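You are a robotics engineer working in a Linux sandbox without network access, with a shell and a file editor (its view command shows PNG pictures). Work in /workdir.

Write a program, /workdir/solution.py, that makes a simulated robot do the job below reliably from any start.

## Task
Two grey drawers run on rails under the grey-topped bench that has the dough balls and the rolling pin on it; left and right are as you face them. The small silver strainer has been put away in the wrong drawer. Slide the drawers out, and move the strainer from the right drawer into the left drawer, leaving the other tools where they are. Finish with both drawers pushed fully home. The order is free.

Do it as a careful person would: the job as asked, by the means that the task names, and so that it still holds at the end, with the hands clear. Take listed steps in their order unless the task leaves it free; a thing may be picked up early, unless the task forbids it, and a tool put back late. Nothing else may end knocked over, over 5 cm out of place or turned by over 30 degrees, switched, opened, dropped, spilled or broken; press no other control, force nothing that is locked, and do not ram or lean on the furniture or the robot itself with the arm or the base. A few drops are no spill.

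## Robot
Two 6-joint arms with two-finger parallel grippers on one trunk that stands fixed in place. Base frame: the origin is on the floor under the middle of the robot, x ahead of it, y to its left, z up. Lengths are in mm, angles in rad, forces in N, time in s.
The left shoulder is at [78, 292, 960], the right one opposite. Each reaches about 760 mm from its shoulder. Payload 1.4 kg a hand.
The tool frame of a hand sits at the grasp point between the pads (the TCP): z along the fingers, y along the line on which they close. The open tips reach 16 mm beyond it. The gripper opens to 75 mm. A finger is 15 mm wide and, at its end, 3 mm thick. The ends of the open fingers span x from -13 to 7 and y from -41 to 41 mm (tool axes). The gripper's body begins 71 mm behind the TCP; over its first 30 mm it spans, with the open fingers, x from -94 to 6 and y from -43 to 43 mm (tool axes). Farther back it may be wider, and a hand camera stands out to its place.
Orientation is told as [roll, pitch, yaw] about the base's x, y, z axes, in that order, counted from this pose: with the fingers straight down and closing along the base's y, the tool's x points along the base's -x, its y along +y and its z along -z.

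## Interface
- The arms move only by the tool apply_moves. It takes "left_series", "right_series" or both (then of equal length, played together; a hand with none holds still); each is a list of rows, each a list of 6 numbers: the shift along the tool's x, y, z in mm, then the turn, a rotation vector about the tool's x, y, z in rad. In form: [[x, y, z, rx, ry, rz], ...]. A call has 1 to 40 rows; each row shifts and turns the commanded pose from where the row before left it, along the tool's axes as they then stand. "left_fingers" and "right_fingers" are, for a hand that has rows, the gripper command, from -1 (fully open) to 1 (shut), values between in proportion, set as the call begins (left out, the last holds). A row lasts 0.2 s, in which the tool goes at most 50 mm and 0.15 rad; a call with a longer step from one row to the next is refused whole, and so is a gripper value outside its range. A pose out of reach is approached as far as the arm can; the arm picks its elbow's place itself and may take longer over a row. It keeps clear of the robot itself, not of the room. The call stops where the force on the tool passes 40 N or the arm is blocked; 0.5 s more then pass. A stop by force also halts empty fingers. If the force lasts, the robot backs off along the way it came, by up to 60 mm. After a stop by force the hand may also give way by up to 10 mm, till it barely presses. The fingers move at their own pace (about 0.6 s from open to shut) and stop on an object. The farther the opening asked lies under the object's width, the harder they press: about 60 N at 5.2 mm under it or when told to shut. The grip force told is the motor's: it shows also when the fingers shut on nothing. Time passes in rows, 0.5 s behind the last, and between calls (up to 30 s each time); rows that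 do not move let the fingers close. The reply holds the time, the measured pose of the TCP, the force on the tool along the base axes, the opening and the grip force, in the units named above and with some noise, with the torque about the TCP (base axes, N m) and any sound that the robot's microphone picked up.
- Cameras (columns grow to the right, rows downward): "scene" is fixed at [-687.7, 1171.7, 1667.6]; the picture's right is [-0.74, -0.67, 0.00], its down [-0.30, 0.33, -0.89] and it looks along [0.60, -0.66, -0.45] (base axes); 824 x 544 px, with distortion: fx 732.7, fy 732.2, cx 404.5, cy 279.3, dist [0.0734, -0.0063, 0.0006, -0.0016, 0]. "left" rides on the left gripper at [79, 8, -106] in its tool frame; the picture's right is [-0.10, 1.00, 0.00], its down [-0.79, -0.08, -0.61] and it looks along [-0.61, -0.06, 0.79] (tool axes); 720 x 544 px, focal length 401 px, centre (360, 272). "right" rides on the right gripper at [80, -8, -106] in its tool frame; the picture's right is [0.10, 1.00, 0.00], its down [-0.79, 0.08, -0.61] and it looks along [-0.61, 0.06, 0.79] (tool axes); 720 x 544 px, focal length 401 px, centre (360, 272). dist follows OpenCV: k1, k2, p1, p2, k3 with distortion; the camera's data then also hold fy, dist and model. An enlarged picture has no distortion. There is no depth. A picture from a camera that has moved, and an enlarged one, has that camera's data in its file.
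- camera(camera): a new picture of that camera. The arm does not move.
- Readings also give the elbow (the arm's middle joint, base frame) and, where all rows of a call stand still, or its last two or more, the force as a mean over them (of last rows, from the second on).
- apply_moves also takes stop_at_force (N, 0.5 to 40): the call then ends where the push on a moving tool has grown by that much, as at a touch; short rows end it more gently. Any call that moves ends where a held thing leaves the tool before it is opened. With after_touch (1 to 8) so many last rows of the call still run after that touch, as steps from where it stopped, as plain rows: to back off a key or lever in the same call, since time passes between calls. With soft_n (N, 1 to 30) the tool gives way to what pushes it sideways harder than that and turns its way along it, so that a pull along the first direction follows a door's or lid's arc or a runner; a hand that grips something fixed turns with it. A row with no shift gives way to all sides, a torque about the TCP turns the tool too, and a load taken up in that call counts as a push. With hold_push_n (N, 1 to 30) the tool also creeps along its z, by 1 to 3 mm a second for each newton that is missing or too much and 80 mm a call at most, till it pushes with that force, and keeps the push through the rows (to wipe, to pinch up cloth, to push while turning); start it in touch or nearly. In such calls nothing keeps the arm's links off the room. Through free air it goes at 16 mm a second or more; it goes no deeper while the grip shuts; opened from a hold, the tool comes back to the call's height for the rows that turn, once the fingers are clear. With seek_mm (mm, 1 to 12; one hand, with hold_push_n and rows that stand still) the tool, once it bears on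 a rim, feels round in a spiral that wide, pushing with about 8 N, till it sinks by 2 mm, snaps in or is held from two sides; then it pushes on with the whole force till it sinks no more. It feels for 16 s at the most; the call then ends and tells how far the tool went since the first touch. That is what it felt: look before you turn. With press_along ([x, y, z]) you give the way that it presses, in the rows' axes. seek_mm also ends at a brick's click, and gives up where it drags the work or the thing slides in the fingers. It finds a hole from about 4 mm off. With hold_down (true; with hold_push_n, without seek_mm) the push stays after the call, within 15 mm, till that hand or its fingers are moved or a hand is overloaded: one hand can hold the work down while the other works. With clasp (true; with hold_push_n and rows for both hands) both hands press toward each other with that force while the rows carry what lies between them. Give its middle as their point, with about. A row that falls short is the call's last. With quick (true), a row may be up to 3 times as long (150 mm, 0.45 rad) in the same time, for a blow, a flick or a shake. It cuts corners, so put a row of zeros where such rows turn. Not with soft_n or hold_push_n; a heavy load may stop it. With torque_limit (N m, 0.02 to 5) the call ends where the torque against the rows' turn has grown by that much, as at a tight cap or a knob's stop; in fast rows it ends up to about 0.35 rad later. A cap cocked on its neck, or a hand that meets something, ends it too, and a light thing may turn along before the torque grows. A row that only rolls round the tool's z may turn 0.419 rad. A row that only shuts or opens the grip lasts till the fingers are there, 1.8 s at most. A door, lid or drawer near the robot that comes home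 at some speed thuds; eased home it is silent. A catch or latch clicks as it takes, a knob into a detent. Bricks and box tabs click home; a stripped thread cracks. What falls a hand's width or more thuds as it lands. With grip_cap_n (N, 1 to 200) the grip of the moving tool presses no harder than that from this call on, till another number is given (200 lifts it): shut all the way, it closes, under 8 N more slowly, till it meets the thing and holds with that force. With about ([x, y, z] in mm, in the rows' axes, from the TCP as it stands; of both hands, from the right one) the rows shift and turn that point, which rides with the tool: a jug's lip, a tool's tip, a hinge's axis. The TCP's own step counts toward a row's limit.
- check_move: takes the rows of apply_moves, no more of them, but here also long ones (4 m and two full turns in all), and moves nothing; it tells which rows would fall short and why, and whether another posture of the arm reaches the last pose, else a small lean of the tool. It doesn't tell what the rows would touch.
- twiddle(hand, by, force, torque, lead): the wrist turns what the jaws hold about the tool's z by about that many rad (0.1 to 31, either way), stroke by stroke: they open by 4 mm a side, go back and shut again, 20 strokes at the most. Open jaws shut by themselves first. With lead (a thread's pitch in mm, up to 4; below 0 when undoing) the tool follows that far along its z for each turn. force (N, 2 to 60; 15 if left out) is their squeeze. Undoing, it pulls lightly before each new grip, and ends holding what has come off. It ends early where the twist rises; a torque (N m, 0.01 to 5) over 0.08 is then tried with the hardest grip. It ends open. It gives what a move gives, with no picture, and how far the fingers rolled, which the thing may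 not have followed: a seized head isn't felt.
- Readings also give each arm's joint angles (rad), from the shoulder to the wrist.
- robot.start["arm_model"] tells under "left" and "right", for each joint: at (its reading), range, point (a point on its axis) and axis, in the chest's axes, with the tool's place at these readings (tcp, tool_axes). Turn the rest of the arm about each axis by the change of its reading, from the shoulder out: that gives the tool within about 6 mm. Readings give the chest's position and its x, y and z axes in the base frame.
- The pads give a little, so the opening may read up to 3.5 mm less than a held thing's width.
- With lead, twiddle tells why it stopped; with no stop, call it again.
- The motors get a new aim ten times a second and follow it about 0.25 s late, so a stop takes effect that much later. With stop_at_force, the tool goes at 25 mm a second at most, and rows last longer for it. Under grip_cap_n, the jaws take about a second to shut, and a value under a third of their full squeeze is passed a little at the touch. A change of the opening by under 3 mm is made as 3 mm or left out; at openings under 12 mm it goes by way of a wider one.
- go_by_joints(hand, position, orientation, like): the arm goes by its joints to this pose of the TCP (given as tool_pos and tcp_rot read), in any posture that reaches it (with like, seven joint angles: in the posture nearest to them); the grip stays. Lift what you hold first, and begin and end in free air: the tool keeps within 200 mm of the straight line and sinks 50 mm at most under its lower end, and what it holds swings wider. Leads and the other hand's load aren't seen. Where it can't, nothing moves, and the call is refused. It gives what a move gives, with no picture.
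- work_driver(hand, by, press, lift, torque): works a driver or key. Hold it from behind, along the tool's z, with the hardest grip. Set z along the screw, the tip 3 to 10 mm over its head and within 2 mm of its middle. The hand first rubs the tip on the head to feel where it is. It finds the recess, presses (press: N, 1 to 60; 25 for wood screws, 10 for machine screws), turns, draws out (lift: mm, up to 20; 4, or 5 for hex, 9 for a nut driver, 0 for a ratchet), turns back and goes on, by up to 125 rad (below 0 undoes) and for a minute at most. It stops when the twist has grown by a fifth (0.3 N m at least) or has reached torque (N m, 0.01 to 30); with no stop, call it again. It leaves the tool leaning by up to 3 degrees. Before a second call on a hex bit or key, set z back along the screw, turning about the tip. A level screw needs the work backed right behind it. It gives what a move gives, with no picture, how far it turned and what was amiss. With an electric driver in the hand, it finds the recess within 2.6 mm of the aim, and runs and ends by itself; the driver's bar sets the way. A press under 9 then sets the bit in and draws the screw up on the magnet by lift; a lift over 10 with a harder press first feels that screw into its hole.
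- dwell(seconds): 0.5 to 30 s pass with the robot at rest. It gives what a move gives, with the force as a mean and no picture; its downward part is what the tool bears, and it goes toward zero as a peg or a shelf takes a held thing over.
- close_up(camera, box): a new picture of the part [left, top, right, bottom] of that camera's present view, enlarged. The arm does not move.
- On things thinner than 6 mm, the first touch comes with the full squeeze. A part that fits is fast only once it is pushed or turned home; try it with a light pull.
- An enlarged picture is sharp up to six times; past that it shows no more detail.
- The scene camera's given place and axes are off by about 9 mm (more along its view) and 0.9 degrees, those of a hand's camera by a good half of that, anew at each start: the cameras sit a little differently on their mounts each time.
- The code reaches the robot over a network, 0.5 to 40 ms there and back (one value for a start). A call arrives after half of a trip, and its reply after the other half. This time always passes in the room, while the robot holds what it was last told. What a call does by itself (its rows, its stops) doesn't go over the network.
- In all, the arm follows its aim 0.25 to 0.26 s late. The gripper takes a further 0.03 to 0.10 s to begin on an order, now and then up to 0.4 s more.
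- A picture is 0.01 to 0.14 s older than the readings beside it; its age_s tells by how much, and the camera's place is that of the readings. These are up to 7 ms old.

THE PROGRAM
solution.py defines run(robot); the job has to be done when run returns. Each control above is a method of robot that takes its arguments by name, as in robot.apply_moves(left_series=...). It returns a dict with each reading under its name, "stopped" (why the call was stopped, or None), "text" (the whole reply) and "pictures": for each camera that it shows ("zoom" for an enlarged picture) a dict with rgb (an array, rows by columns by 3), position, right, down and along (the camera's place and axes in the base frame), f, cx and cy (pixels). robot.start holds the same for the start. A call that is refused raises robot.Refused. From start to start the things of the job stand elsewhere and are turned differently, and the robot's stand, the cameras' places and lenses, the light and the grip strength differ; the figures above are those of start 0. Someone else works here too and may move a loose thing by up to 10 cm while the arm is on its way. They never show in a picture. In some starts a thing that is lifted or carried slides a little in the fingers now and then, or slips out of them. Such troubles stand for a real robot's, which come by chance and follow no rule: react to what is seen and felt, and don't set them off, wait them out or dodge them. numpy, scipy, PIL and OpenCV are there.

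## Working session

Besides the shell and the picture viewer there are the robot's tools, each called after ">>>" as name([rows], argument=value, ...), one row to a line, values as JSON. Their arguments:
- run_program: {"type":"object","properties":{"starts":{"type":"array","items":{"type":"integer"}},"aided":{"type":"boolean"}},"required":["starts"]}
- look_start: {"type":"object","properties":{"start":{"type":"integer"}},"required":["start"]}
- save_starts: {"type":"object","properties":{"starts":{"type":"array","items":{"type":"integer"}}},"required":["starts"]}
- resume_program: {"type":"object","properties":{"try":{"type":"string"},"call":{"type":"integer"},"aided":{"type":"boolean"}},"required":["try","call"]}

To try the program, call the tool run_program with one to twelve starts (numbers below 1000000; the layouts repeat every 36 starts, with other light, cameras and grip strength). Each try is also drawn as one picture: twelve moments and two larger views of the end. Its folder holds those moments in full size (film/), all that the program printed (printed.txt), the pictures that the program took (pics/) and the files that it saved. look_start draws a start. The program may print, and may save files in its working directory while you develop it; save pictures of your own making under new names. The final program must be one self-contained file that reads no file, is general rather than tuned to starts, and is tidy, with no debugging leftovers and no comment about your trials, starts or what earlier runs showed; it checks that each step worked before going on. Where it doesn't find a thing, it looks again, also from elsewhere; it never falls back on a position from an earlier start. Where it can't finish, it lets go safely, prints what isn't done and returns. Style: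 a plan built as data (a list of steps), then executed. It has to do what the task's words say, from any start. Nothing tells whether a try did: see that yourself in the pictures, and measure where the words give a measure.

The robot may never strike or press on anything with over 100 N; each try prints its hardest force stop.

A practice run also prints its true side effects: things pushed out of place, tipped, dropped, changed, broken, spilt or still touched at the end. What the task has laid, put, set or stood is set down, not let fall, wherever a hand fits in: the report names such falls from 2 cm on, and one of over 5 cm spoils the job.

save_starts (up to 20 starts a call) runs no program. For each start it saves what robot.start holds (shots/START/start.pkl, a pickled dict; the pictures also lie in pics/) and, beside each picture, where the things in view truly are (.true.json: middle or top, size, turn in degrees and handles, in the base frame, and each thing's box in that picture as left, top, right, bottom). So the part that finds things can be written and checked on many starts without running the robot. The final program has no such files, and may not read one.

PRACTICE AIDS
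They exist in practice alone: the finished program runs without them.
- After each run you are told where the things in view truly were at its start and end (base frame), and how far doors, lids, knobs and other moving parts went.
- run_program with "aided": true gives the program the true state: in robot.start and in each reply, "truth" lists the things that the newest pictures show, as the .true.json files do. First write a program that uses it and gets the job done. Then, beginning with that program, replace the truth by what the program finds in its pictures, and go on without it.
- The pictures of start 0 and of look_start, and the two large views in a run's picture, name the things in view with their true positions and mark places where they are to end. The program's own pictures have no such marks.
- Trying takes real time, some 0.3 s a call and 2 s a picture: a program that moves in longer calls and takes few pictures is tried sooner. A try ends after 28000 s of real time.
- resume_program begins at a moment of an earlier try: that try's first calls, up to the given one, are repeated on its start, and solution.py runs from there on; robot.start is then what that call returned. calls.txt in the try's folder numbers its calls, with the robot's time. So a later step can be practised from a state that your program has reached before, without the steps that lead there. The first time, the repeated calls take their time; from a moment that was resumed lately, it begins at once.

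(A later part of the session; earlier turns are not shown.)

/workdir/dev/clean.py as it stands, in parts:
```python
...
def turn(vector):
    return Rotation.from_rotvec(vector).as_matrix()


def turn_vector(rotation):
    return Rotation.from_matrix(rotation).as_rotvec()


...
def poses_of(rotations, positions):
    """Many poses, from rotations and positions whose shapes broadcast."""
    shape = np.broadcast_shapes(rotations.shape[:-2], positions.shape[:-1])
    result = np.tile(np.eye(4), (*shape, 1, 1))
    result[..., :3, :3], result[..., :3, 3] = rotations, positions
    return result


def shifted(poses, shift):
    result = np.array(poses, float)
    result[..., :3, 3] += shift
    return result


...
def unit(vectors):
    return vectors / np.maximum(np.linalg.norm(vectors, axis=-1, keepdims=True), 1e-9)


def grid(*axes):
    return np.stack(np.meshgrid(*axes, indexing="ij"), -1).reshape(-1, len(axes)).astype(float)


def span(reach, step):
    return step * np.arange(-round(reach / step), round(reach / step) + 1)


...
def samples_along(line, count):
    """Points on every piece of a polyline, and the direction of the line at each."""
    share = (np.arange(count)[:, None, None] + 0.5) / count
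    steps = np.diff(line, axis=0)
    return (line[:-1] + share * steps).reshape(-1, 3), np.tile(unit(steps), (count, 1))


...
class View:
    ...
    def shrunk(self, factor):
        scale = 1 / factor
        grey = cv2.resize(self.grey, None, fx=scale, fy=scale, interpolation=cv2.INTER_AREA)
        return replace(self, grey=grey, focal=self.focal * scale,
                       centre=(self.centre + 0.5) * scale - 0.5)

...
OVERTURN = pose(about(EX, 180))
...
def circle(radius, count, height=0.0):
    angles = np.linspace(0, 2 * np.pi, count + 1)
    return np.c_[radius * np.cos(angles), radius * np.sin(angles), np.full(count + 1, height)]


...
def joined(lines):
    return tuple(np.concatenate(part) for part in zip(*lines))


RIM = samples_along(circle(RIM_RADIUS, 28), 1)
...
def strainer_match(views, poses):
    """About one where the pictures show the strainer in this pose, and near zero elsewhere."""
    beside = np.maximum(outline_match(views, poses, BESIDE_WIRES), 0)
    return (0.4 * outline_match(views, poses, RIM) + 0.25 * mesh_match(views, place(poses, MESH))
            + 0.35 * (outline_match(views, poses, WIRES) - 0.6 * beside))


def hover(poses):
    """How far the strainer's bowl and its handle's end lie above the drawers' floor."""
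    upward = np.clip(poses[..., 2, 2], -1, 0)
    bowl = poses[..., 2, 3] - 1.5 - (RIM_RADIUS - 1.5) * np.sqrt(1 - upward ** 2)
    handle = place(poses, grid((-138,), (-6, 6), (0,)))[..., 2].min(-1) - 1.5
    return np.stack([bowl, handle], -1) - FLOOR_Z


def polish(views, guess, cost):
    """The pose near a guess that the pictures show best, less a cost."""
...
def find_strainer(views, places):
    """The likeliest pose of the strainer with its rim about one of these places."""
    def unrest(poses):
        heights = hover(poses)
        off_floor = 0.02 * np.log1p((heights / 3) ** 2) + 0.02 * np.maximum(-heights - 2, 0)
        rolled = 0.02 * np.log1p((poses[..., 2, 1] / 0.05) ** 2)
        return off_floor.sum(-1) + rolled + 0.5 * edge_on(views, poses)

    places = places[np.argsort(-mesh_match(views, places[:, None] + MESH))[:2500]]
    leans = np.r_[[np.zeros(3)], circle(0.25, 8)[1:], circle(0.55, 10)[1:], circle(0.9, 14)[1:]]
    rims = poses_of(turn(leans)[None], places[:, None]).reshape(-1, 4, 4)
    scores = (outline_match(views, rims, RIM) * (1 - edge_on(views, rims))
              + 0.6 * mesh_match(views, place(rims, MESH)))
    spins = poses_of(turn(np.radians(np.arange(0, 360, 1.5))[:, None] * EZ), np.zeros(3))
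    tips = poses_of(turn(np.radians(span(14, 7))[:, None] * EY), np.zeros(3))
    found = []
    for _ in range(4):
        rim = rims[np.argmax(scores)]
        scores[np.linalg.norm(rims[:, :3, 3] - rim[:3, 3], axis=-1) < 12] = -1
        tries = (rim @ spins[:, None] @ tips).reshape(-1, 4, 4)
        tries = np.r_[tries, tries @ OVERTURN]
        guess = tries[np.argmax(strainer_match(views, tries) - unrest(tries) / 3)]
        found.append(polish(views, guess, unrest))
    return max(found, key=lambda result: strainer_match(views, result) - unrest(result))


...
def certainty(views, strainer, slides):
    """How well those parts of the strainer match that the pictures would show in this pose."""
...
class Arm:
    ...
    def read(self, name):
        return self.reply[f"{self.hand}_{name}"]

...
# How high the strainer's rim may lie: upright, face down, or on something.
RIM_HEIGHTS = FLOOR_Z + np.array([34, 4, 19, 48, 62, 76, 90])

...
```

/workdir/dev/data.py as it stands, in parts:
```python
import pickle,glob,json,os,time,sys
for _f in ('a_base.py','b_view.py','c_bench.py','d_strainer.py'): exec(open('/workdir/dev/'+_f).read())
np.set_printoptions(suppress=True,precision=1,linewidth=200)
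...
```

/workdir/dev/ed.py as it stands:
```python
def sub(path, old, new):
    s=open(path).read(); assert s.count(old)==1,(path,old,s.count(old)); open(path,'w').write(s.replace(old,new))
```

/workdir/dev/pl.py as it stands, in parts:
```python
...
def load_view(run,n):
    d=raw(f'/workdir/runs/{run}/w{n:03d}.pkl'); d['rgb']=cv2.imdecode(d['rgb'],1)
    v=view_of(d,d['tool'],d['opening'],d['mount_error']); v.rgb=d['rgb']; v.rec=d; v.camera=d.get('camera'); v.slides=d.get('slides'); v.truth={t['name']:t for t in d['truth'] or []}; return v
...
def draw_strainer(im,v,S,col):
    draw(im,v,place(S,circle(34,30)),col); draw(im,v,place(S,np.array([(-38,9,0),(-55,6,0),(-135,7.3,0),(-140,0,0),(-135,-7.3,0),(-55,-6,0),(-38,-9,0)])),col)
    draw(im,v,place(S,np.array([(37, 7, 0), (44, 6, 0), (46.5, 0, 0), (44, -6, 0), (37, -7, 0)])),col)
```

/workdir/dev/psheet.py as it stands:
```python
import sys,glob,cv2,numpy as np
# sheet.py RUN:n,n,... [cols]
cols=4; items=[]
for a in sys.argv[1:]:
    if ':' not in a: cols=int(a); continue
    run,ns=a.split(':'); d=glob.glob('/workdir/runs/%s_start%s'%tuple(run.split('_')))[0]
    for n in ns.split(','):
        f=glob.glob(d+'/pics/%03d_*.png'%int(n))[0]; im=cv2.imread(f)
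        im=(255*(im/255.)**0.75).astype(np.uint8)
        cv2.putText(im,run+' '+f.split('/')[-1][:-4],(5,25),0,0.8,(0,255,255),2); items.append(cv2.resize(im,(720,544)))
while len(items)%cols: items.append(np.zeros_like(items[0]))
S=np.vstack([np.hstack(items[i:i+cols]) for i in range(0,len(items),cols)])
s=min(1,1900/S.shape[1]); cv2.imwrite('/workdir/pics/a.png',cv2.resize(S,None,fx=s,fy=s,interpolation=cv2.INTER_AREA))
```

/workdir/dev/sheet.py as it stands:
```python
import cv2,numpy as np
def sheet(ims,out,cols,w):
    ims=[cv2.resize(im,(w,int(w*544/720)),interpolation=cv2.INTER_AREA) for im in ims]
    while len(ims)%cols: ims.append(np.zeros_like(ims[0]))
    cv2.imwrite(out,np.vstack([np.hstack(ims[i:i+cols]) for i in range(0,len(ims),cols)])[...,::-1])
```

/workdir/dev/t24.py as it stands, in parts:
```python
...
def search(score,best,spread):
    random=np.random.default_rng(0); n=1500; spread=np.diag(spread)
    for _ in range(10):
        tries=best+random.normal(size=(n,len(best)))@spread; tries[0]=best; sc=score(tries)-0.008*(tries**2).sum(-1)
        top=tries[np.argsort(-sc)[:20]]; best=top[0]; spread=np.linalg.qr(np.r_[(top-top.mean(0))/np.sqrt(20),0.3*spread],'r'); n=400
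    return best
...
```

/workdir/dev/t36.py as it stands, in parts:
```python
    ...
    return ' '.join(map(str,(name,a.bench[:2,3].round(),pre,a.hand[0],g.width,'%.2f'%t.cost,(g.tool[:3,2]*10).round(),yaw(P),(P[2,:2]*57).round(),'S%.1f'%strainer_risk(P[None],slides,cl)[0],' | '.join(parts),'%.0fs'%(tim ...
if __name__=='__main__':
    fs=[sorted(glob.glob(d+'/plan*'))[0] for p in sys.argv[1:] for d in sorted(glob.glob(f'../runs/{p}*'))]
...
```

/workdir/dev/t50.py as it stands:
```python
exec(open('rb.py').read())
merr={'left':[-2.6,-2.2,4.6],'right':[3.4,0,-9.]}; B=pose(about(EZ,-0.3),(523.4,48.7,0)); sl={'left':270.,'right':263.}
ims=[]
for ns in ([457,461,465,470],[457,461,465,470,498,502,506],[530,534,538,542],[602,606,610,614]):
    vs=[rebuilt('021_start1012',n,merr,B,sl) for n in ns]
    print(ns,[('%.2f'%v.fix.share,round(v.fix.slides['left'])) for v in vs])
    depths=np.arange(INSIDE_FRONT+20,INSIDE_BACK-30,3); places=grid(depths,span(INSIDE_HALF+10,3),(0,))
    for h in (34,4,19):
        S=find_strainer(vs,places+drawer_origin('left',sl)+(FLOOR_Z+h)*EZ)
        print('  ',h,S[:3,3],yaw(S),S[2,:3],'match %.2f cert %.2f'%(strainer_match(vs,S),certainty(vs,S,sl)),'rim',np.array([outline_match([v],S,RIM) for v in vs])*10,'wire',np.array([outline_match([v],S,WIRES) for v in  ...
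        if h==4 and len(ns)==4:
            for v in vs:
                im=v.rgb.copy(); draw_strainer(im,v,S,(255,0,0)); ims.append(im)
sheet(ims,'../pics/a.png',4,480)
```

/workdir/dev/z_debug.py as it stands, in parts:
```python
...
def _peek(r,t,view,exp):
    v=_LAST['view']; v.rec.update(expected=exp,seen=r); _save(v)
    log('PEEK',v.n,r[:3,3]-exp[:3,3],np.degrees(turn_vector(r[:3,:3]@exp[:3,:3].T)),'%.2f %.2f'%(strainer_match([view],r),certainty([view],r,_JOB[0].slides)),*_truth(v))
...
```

View /workdir/pics/a.png

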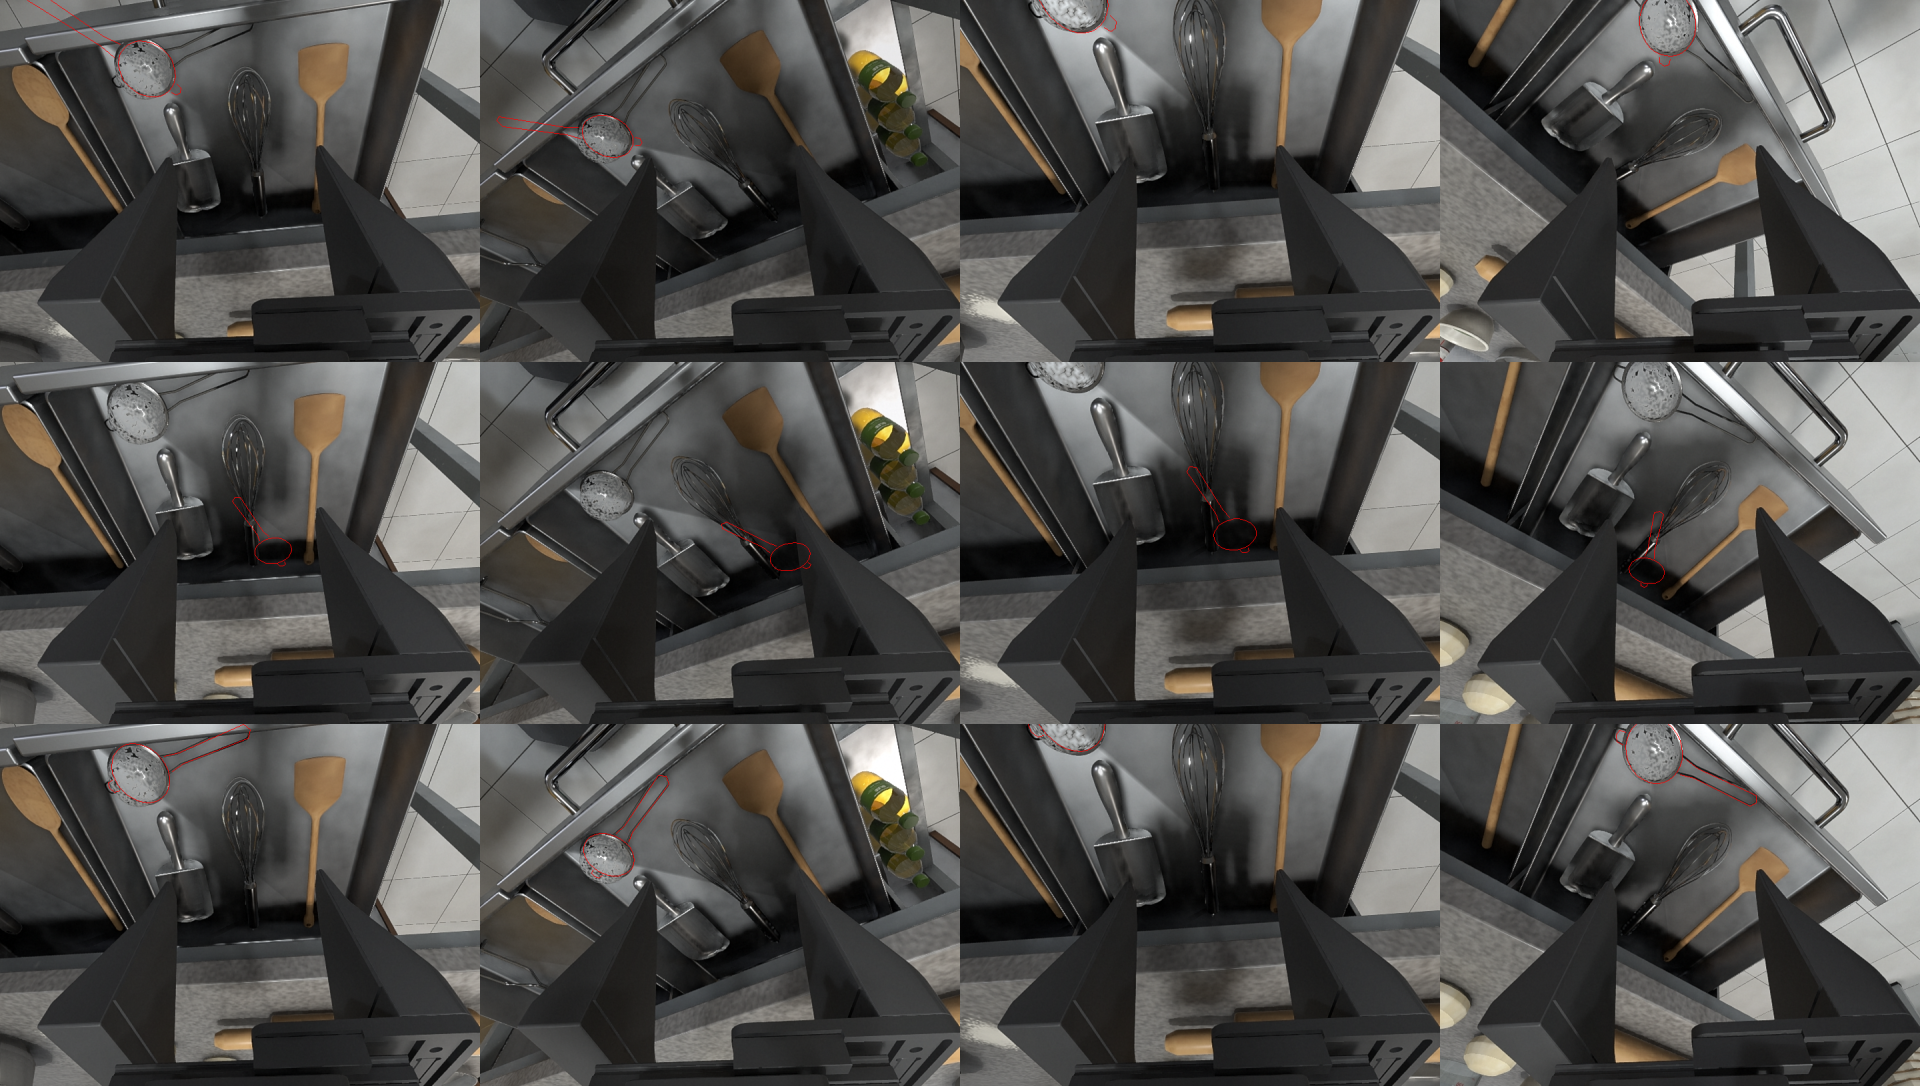

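```bash
cd /workdir/dev; PYTHONPATH=. python3 - <<'E'
from ed import sub
sub('d_strainer.py','''    rims = poses_of(turn(leans)[None], places[:, None]).reshape(-1, 4, 4)
''','''    rims = poses_of(turn(leans)[None], places[:, None]).reshape(-1, 4, 4)
    rims = rims[hover(rims @ OVERTURN)[:, 0] > -3]
''')
E
sed -i 's/np.array(\[34, 4, 19,/np.array([34, 2, 19,/' g_job.py
cat $(ls 0_head.py) a_base.py b_view.py c_bench.py d_strainer.py e_arm.py f_plan.py g_job.py > clean.py
sed -i 's/for h in (34,4,19)/for h in (34,2,19)/; s/if h==4/if h==2/; s/\[602,606,610,614\]):/[602,606,610,614],[795,799,803,808]):/' t50.py; OMP_NUM_THREADS=1 python3 t50.py | cut -c1-200; grep -c STRAINER ../runs/0[12]*/log.txt | awk -F: '{s+=$2} END{print s}'; grep -l "held thing left" ../runs/*/printed.txt
```

```text
[457, 461, 465, 470] [('0.85', 269), ('0.83', 270), ('0.91', 269), ('0.91', 269)]
   34 [-174.3   61.3  729.3] -80 [ 0.2 -0.   1. ] match 0.41 cert 0.50 rim [5.4 2.8 2.1 3.9] wire [ 7.1  6.7 -0.1  7.1] mesh [6.9 6.7 1.  5.8]
   2 [-167.4   57.8  696.8] -76 [-0.  0. -1.] match 0.51 cert 0.63 rim [7.5 5.8 2.7 4.8] wire [7.6 8.1 0.4 7.8] mesh [6.8 7.  1.4 6. ]
   19 [-166.4   60.7  711.8] -171 [ 0.1 -0.4 -0.9] match 0.41 cert 0.47 rim [6.6 7.1 3.3 6.2] wire [3.5 3.  5.2 3.5] mesh [6.5 6.6 2.4 6.4]
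[457, 461, 465, 470, 498, 502, 506] [('0.85', 269), ('0.83', 270), ('0.91', 269), ('0.91', 269), ('0.89', 263), ('0.92', 270), ('0.91', 270)]
   34 [ 67.8 222.7 730.3] 142 [0.2 0.  1. ] match 0.28 cert 0.31 rim [4.3 1.6 3.2 2.4 1.3 3.3 3.6] wire [2.4 0.3 2.8 1.1 0.9 2.6 2.1] mesh [4.9 5.1 5.8 3.7 3.4 5.4 5.4]
   2 [-164.5   60.2  697.5] -75 [ 0.  0. -1.] match 0.36 cert 0.52 rim [6.8 5.5 3.  4.6 6.3 0.  0. ] wire [7.3 7.8 0.3 7.9 4.2 0.  0. ] mesh [6.3 6.7 2.1 6.  5.4 0.  0. ]
   19 [-165.2   58.2  705.3] -138 [ 0.  -0.2 -1. ] match 0.31 cert 0.40 rim [6.2 6.3 3.4 5.2 6.3 0.  0. ] wire [ 0.7  3.3  2.9 -0.   3.3  1.9  0.3] mesh [6.4 6.8 2.2 6.4 6.2 0.  0. ]
[530, 534, 538, 542] [('0.86', 270), ('0.84', 270), ('0.92', 270), ('0.86', 269)]
   34 [-173.6   60.4  728.3] -79 [ 0.2 -0.   1. ] match 0.43 cert 0.53 rim [5.1 2.8 2.1 5. ] wire [ 7.   6.6 -0.2  8. ] mesh [6.7 6.8 1.1 6.7]
   2 [-164.1   56.9  698.1] -75 [ 0. -0. -1.] match 0.52 cert 0.62 rim [6.3 5.1 2.8 5.7] wire [8.1 8.2 0.7 8.5] mesh [6.4 6.8 1.7 6.1]
   19 [-166.2   59.2  711.2] 178 [ 0.1 -0.4 -0.9] match 0.40 cert 0.46 rim [6.4 6.8 3.4 6.3] wire [2.7 1.2 3.4 0.9] mesh [6.8 7.  2.1 6.3]
[602, 606, 610, 614] [('0.88', 270), ('0.81', 270), ('0.90', 270), ('0.84', 270)]
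   34 [-170.8   57.2  729.5] 143 [ 0.2 -0.   1. ] match 0.31 cert 0.41 rim [4.5 3.2 2.1 5.1] wire [ 1.1  1.4  1.2 -0.5] mesh [5.9 6.9 1.7 6.7]
   2 [-165.6   59.7  697.2] -75 [-0.  0. -1.] match 0.53 cert 0.63 rim [6.6 6.1 2.4 5.5] wire [7.3 8.2 0.6 8.5] mesh [6.2 7.  1.4 6.5]
   19 [-165.5   59.2  710.5] 179 [ 0.1 -0.4 -0.9] match 0.40 cert 0.46 rim [6.7 6.8 3.3 6.3] wire [2.7 1.5 3.2 1. ] mesh [6.8 7.1 2.2 6.2]
[795, 799, 803, 808] [('0.83', 269), ('0.78', 270), ('0.95', 270), ('0.83', 270)]
   34 [-151.   246.9  728. ] 169 [ 0.2 -0.   1. ] match 0.42 cert 0.46 rim [4.3 4.9 2.5 2.4] wire [5.  5.3 6.1 4.9] mesh [8.  8.6 2.4 5.9]
   2 [-145.8  250.6  698.6] 168 [ 0.  0. -1.] match 0.54 cert 0.59 rim [6.4 5.6 2.5 3.9] wire [7.2 6.9 6.7 8.3] mesh [7.5 7.6 2.4 6.5]
   19 [-148.9  250.1  699.9] 168 [ 0. -0. -1.] match 0.53 cert 0.58 rim [5.7 5.7 2.3 4.3] wire [7.2 6.3 6.1 8.9] mesh [7.8 8.  2.  6.7]
477
../runs/011_start103/printed.txt
../runs/011_start74/printed.txt
../runs/014_start74/printed.txt
../runs/016_start74/printed.txt
../runs/018_start96/printed.txt
../runs/021_start1012/printed.txt
```

```bash
cd /workdir/dev; cat > t51.py <<'E'
exec(open('pl.py').read())
# overlay of close sightings: expected (yellow) and seen (red)
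ims=[]
for a in sys.argv[1:]:
    run,ns=a.split(':'); run=run.replace('_','_start')
    for n in ns.split(','):
        v=load_view(run,int(n)); im=(255*(v.rgb/255.)**0.75).astype(np.uint8)
        draw_strainer(im,v,v.rec['expected'],(255,255,0)); draw_strainer(im,v,v.rec['seen'],(255,0,0))
        cv2.putText(im,a.split(':')[0]+' '+n,(5,25),0,0.8,(0,255,255),2); ims.append(im)
sheet(ims,'../pics/a.png',min(3,len(ims)),640)
E
for r in ../runs/01[89]_* ../runs/02[02]_*; do grep -H "TRANSFER\|PEEK\|SIGHT\|missed" $r/log.txt | sed 's/..\/runs\///; s/\/log.txt//; s/_start/_/' | awk '/TRANSFER/{printf "\n%s %s w%s | ",$1,$3,$5} /PEEK/{printf "%s ",$2; s=$0; sub(/^[^[]*/,"",s); split(s,p,"]"); printf "%s]%s] ",p[1],p[2]} /SIGHT/{printf "%s | ",$3} /missed/{printf "MISSED"}'; done | grep " w4 " | sed 's/:TRANSFER//' | cut -c1-190
```

```text
018_78 left w4 | 25 [-7.3  0.7  2.9] [-1.5 -0.3 -0.3] True | 26 [-0.9 -0.1 -1.2] [-2.4 -1.1 -0.4] True | 
018_80 left w4 | 49 [3.3 1.7 0.5] [-0.8 -0.8 -1.2] True | 50 [1.3 0.2 0.8] [-0.5 -1.5  0.8] True | 
018_87 left w4 | 23 [1.2 2.1 4.5] [-1.3 -0.8  1.4] True | 24 [ 6.2 -0.3 -3.5] [ 0.2 -0.6  0.7] True | 
018_90 right w4 | 22 [-8.7 -2.9  5.3] [1.8 0.4 2. ] True | 23 [-1.4 -3.   1.5] [4.  0.5 1. ] True | 
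018_91 right w4 | 28 [ 1.2 -0.   0.4] [1.9 0.1 0.2] True | 29 [ 3.2  0.3 -7.6] [-0.7 -0.8  0.6] True | 
018_94 left w4 | 28 [-8.1 -5.   5.9] [-3.5 -1.1 -0.1] True | 29 [-1.5 -0.6 -0.5] [-0.7  1.7 -1.1] True | 
018_98 left w4 | 26 [-1.6  0.7 -4.7] [-0.4 -0.7  1.3] True | 27 [ 0.3 -0.7  4.7] [-2.9 -0.4 -0. ] True | 
018_99 left w4 | 27 [-2.4 -8.3  2.7] [-3.9 -1.7  0.1] True | 28 [-0.2 -0.9  3.4] [-1.5  0.7  0.4] True | 
019_101 right w4 | 25 [-3.1 -3.7  5.3] [-0.9 -0.8 -0.1] True | 26 [-3.5 -1.2  3.6] [-1.1  1.3  0.5] True | 
019_102 left w4 | 26 [  3.1 -10.4  15.3] [-1.8 -3.8 -2.4] True | 27 [-1.5  1.   2.8] [-0.1 -3.4 -1.9] True | 
019_107 left w4 | 26 [ 2.2 -1.4  4.5] [-2.6  0.   0.6] True | 27 [-4.2 -2.3  3.3] [ 0.1 -0.2  0.1] True | 
019_87 left w4 | 23 [-0.2  4.   4.9] [ 1.5 -1.3 -0.6] True | 24 [ 3.9 -0.8  1.6] [-1.2  0.9  0.4] True | 
019_91 right w4 | 28 [-3.5  1.   4.5] [-0.6 -0.6 -0.2] True | 29 [-0.8  0.3  0.5] [ 0.4 -0.7 -0.7] True | 
019_99 left w4 | 25 [ -0.5 -11.5   3. ] [-0.8 -0.8 -0.1] True | 26 [-7.   0.2  3.6] [-3.5 -0.5  1. ] True | 
020_109 right w4 | 21 [-2.3 -1.3  3.4] [-0.5 -1.5  0.1] True | 22 [-0.5 -0.3 -0.9] [ 0.  -0.9 -0.7] True | 
020_111 left w4 | 25 [ 2.7 -0.9 -2.7] [-2.1  2.4 -2.9] True | 26 [4.3 2.2 1.1] [2.5 0.7 0.1] True | 
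020_114 left w4 | 25 [-4.6  1.6  3.1] [-0.5 -0.   0.6] True | 26 [-0.4 -0.5 -1.1] [-3.  -0.3 -0.4] True | 
020_117 right w4 | 25 [ 0.1 -2.3  0.1] [-2.8 -2.8 -1.1] True | 26 [-2.4  2.5  1.7] [-4.9 -0.7 -0.3] True | 
020_118 right w4 | 23 [ 0.3  1.7 -0.9] [-2.8  1.7  0.6] True | 24 [-4.9  0.6  5.4] [-0.6  0.6 -1.6] True | 
020_119 right w4 | 23 [-1.5 -2.   4.7] [ 1.6 -0.9 -1.5] True | 24 [-1.5 -2.7  1.7] [ 1.6 -0.7 -2.1] True | 
022_1011 left w4 | 25 [ 6.3 -8.7  9.1] [-0.8  9.8 -1. ] True | 
022_1011 left w4 | 36 [-1.9 -2.2  2.8] [1.2 0.4 0.8] True | 37 [10.2  4.2 -3.3] [ 2.3 -0.4  0.5] True | 
022_1019 right w4 | 21 [ 3.3  1.2 -4.7] [-2.6  1.3  0.6] True | 22 [-7.1  1.4  8.5] [-0.6 -0.5 -2.1] True | 
```

```bash
cd /workdir/dev; python3 t51.py 022_1019:21,22 022_1011:25,36,37 018_91:28,29 019_102:26,27; ls ../runs/021_start1019/pics | grep png | tr '\n' ' '
```

```text
000_left.png 000_right.png 000_scene.png 006_left.png 008_left.png 014_right.png 016_right.png 019_left.png 023_right.png 034_right.png 063_right.png 074_left.png 101_left.png 107_left.png 112_left.png 116_left.png 121_left.png 131_right.png 135_right.png 140_right.png 144_right.png 149_right.png 154_right.png 169_right.png 182_right.png 216_left.png 221_left.png 225_left.png 229_left.png 238_right.png 243_right.png 247_right.png 252_right.png 257_right.png 261_right.png 274_right.png 291_right.png 410_left.png 414_left.png 419_left.png 423_left.png 429_left.png 454_left.png 459_left.png 504_left.png 513_right.png 540_right.png 545_right.png 588_right.png 
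```

View /workdir/pics/a.png

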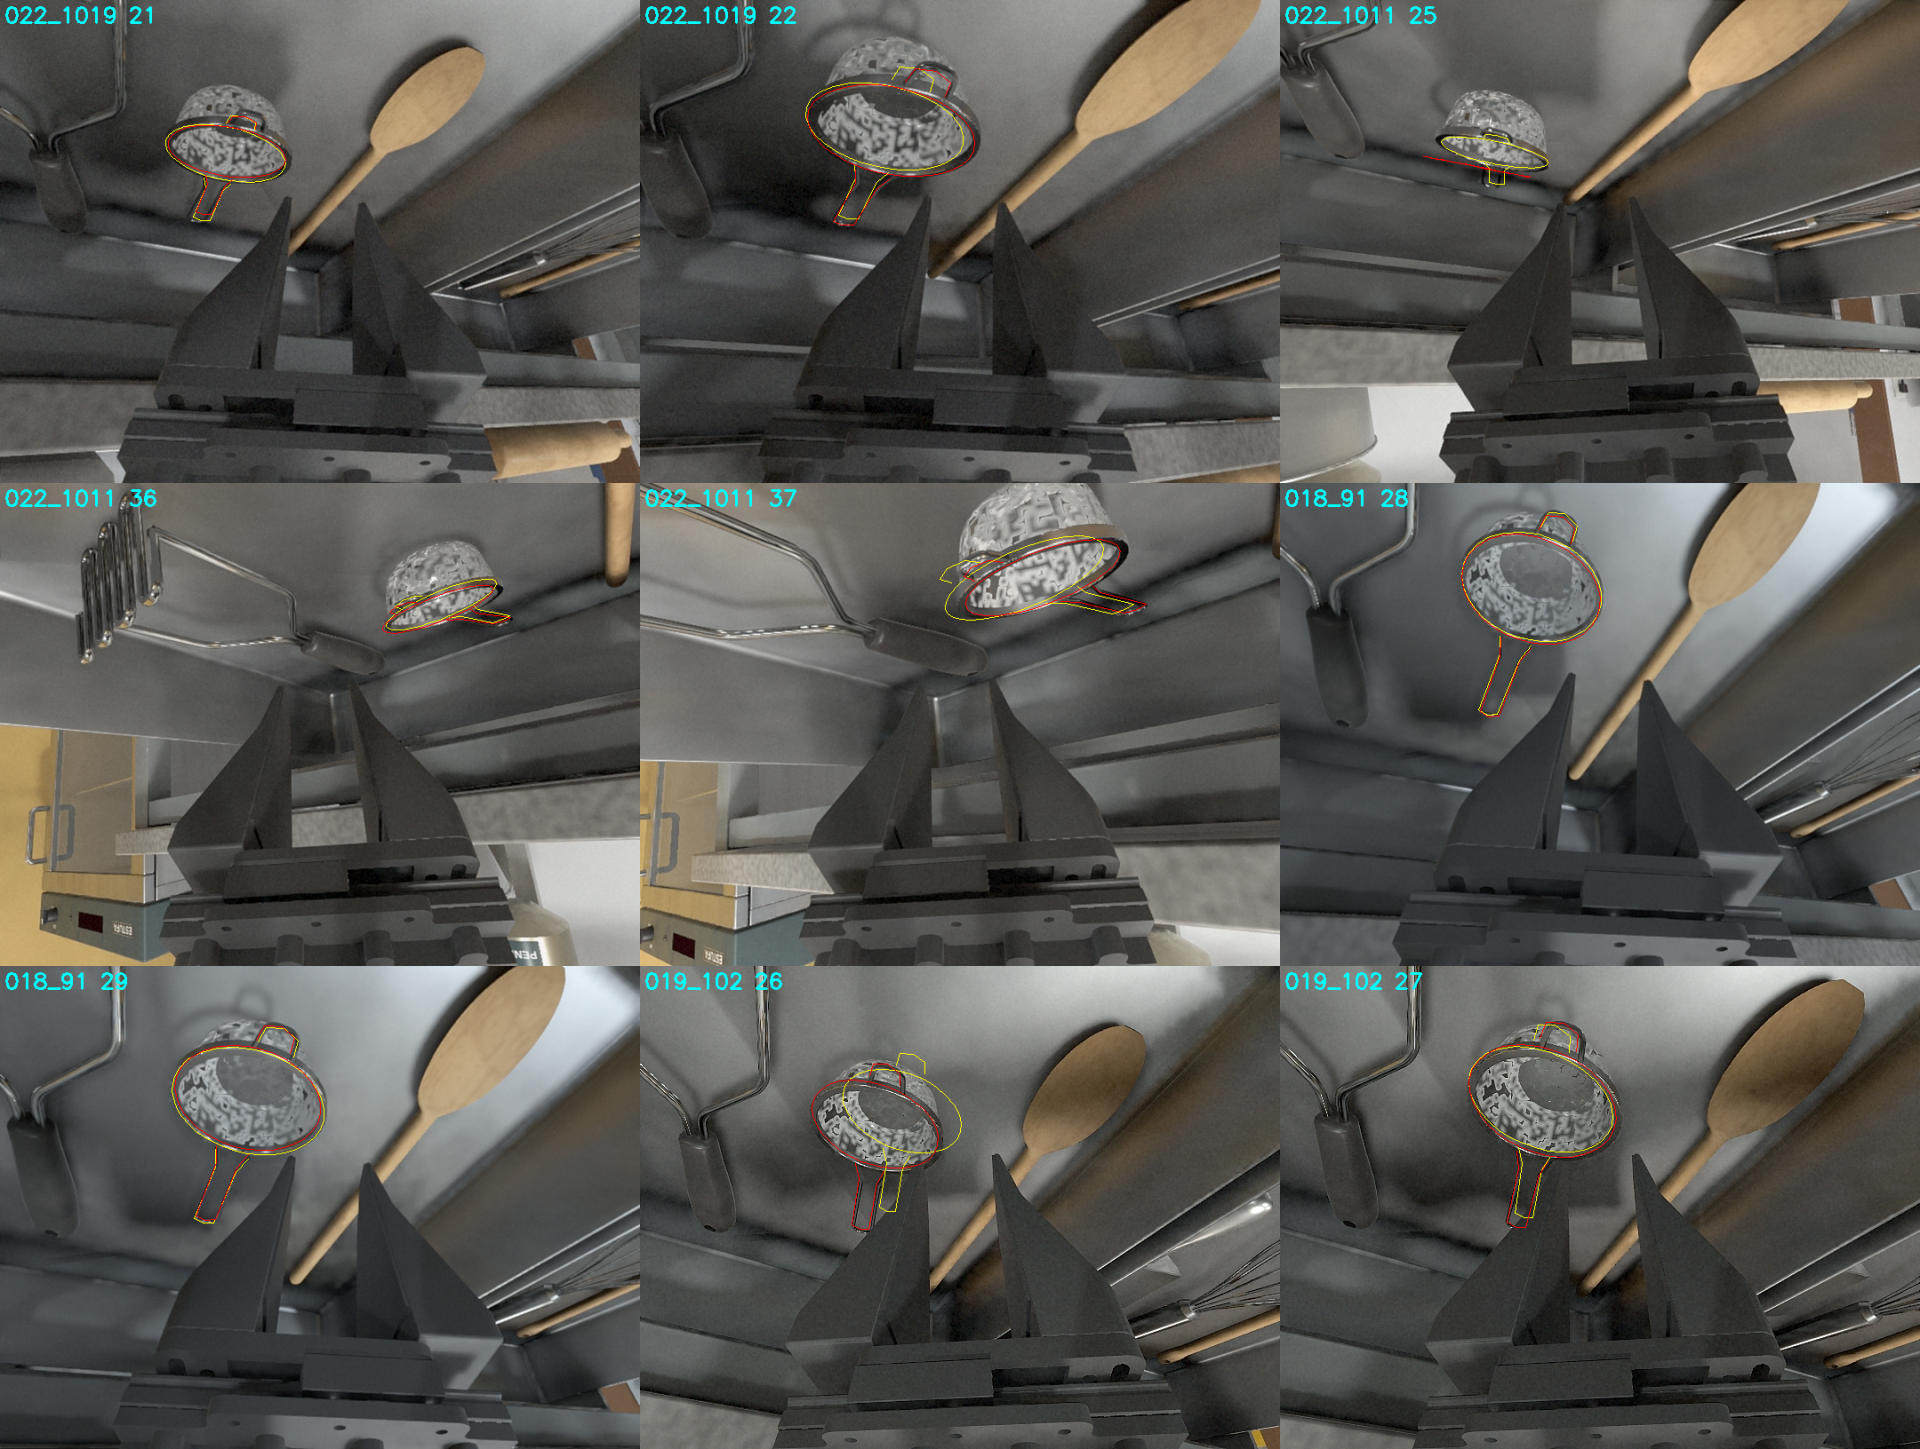

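```bash
cd /workdir/dev; cat > t52.py <<'E'
exec(open('pl.py').read())
import re
def pairs():
    for d in sorted(glob.glob('/workdir/runs/01[89]_*')+glob.glob('/workdir/runs/02[02-9]_*')):
        if not os.path.exists(d+'/log.txt'): continue
        L=open(d+'/log.txt').read().split('\n'); run=d.split('/')[-1]; cur=[]
        for l in L:
            if l.startswith('TRANSFER'):
                w=l.split()[4]; g=np.array(re.search(r'\[([^\]]*)\]',l)[1].split(),float); cur=[]
            if l.startswith('PEEK'): cur.append(int(l.split()[1]))
            if l.startswith('  SIGHT'):
                if len(cur)==1:
                    s1=np.array(re.search(r'\[([^\]]*)\]',l)[1].split(),float)
                    if 'False' in l: cur=[]
                elif len(cur)==2: yield run,w,g,cur,s1
def band(rs): return joined([samples_along(circle(r,28,h),1) for r,h in rs])
def mk(kw=1,ks=8000,rim=None,shr=2,edge=0):
    def f(v,cam,exp):
        global RIM
        old=RIM
        if rim: RIM=band(rim)
        view=replace(v,camera=cam).shrunk(shr)
        def surprise(poses):
            squares=(poses-exp)**2
            return squares[...,:3,3].sum(-1)/ks+kw*squares[...,:3,:3].sum((-1,-2))
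        shifts=grid(span(26,2),span(26,2),span(12,4)); tries=poses_of(exp[:3,:3],exp[:3,3]+shifts)
        guess=tries[np.argmax(strainer_match([view],tries)-surprise(tries))]
        s=polish([view],guess,surprise); c=certainty([view],s,v.slides); RIM=old; return s,c
    return f
if __name__=='__main__':
  P=list(pairs()); V={(r,n):load_view(r,n) for r,w,g,c,s in P for n in c}; print(len(P))
  for name in sys.argv[1:]:
    f=eval('mk(%s)'%name); out={'4':[],'14':[]}
    for run,w,g,(a,b),s1 in P:
        if w not in out: continue
        va,vb=V[run,a],V[run,b]; exp=va.rec['expected']; pt=np.r_[g,1]
        sa,ca=f(va,va.camera,exp); sh=((exp-sa)@pt)[:3]
        cam=shifted(vb.camera,sh-s1); sb,cb=f(vb,cam,exp); sh2=((exp-sb)@pt)[:3]
        row=[]
        for s,c in((sh,va.camera),(sh2,cam)):
            ray=unit(exp[:3,3]-c[:3,3]); row+=[s@ray,np.linalg.norm(s-ray*(s@ray))]
        out[w].append(row+[ca*10,cb*10,np.degrees(np.linalg.norm(turn_vector(sa[:3,:3]@exp[:3,:3].T)))])
    for w,r in out.items():
        r=np.array(r); print('%-45s'%name,w,len(r),'mean',r.mean(0),'sd',r.std(0)[:4],'max',np.abs(r).max(0)[[0,1,2,3,6]],'mincert',r.min(0)[4:6],flush=True)
E
export OMP_NUM_THREADS=1; python3 t52.py "" "kw=3" "kw=3,shr=3" "kw=3,shr=4" > o1.txt & python3 t52.py "kw=3,rim=[(32.5,0),(35.5,0)]" "kw=3,rim=[(32,0),(34,0),(36,0)]" "kw=3,rim=[(31,0),(33,0),(35,0)],shr=3"  "kw=3,ks=2000" > o2.txt; wait; cat o1.txt o2.txt
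```

```text
47
                                              4 22 mean [2.5 4.1 0.8 2.3 6.3 6.9 2.4] sd [3.8 3.4 4.6 1.7] max [ 9.1 15.1  9.5  7.4  4.8] mincert [4.9 6.2]
                                              14 24 mean [ 1.2  3.4 -1.5  3.2  6.5  6.8  2.2] sd [3.9 1.8 3.5 2.2] max [ 7.6  7.2  7.2 10.6  5.9] mincert [4.8 4. ]
kw=3                                          4 22 mean [2.6 4.2 1.1 2.1 6.3 6.8 1.4] sd [4.9 3.6 4.5 1.5] max [ 9.8 16.1 10.4  7.5  4.2] mincert [4.8 6.2]
kw=3                                          14 24 mean [ 1.1  3.3 -2.   3.   6.5  6.8  1.3] sd [3.6 1.6 3.7 3.3] max [ 8.3  6.9 10.7 17.7  2.6] mincert [4.8 4.6]
kw=3,shr=3                                    4 22 mean [1.  4.  1.  2.5 5.3 5.9 1.5] sd [3.2 3.6 4.8 1.3] max [ 6.8 15.2 11.1  7.2  4.7] mincert [4.3 4.9]
kw=3,shr=3                                    14 24 mean [ 0.3  3.6 -2.3  3.5  5.1  5.7  1.2] sd [3.7 1.8 3.6 3. ] max [ 6.6  7.8  8.  14.2  3. ] mincert [3.9 4. ]
kw=3,shr=4                                    4 22 mean [1.  4.1 0.6 2.7 4.5 5.  1.5] sd [2.9 3.3 3.5 2.4] max [10.6 13.   8.5 11.6  3.3] mincert [3.3 3.7]
kw=3,shr=4                                    14 24 mean [-1.5  3.6 -1.9  4.3  4.2  4.7  1.2] sd [3.9 2.  2.6 3.4] max [ 8.8  8.2  5.2 14.   2.5] mincert [3.  3.3]
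47
kw=3,rim=[(32.5,0),(35.5,0)]                  4 22 mean [0.4 4.1 1.6 2.2 6.1 6.6 1.5] sd [3.  3.7 3.6 1.1] max [ 6.3 15.6  8.5  4.4  4.3] mincert [4.6 5.8]
kw=3,rim=[(32.5,0),(35.5,0)]                  14 24 mean [ 0.6  3.2 -2.5  3.3  6.3  6.7  1.2] sd [3.7 1.9 3.2 3.2] max [ 7.1  7.6  8.6 17.1  2.5] mincert [4.6 4.4]
kw=3,rim=[(32,0),(34,0),(36,0)]               4 22 mean [1.1 4.  1.5 2.1 6.  6.6 1.5] sd [3.2 3.7 3.6 1.2] max [ 6.6 15.9  7.2  4.7  4.1] mincert [4.6 5.8]
kw=3,rim=[(32,0),(34,0),(36,0)]               14 24 mean [ 0.9  3.2 -3.2  2.9  6.3  6.6  1.1] sd [3.7 1.8 3.1 1.7] max [ 8.   7.3 11.4  7.6  2.3] mincert [4.6 4. ]
kw=3,rim=[(31,0),(33,0),(35,0)],shr=3         4 22 mean [1.7 4.1 2.  2.4 5.2 5.8 1.5] sd [2.8 3.9 4.5 1.5] max [ 6.4 16.7  8.5  7.3  4.1] mincert [4.  4.6]
kw=3,rim=[(31,0),(33,0),(35,0)],shr=3         14 24 mean [ 0.2  3.6 -2.1  3.6  5.1  5.6  1.4] sd [3.4 1.7 3.1 2.9] max [ 6.8  7.9  8.9 14.3  4.3] mincert [3.7 4. ]
kw=3,ks=2000                                  4 22 mean [0.9 3.9 1.4 2.3 6.2 6.7 1.7] sd [1.9 3.5 2.1 1.6] max [ 4.3 15.5  4.9  8.   4.2] mincert [4.8 5.8]
kw=3,ks=2000                                  14 24 mean [ 0.2  3.3 -0.8  2.8  6.4  6.7  1.4] sd [1.3 1.7 1.6 1.8] max [3.9 7.8 4.5 8.1 2.7] mincert [4.8 3.8]
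```

```bash
cd /workdir/dev; python3 psheet.py 021_1019:154,169,182,261,274,291 3
```

```text
(no output)
```

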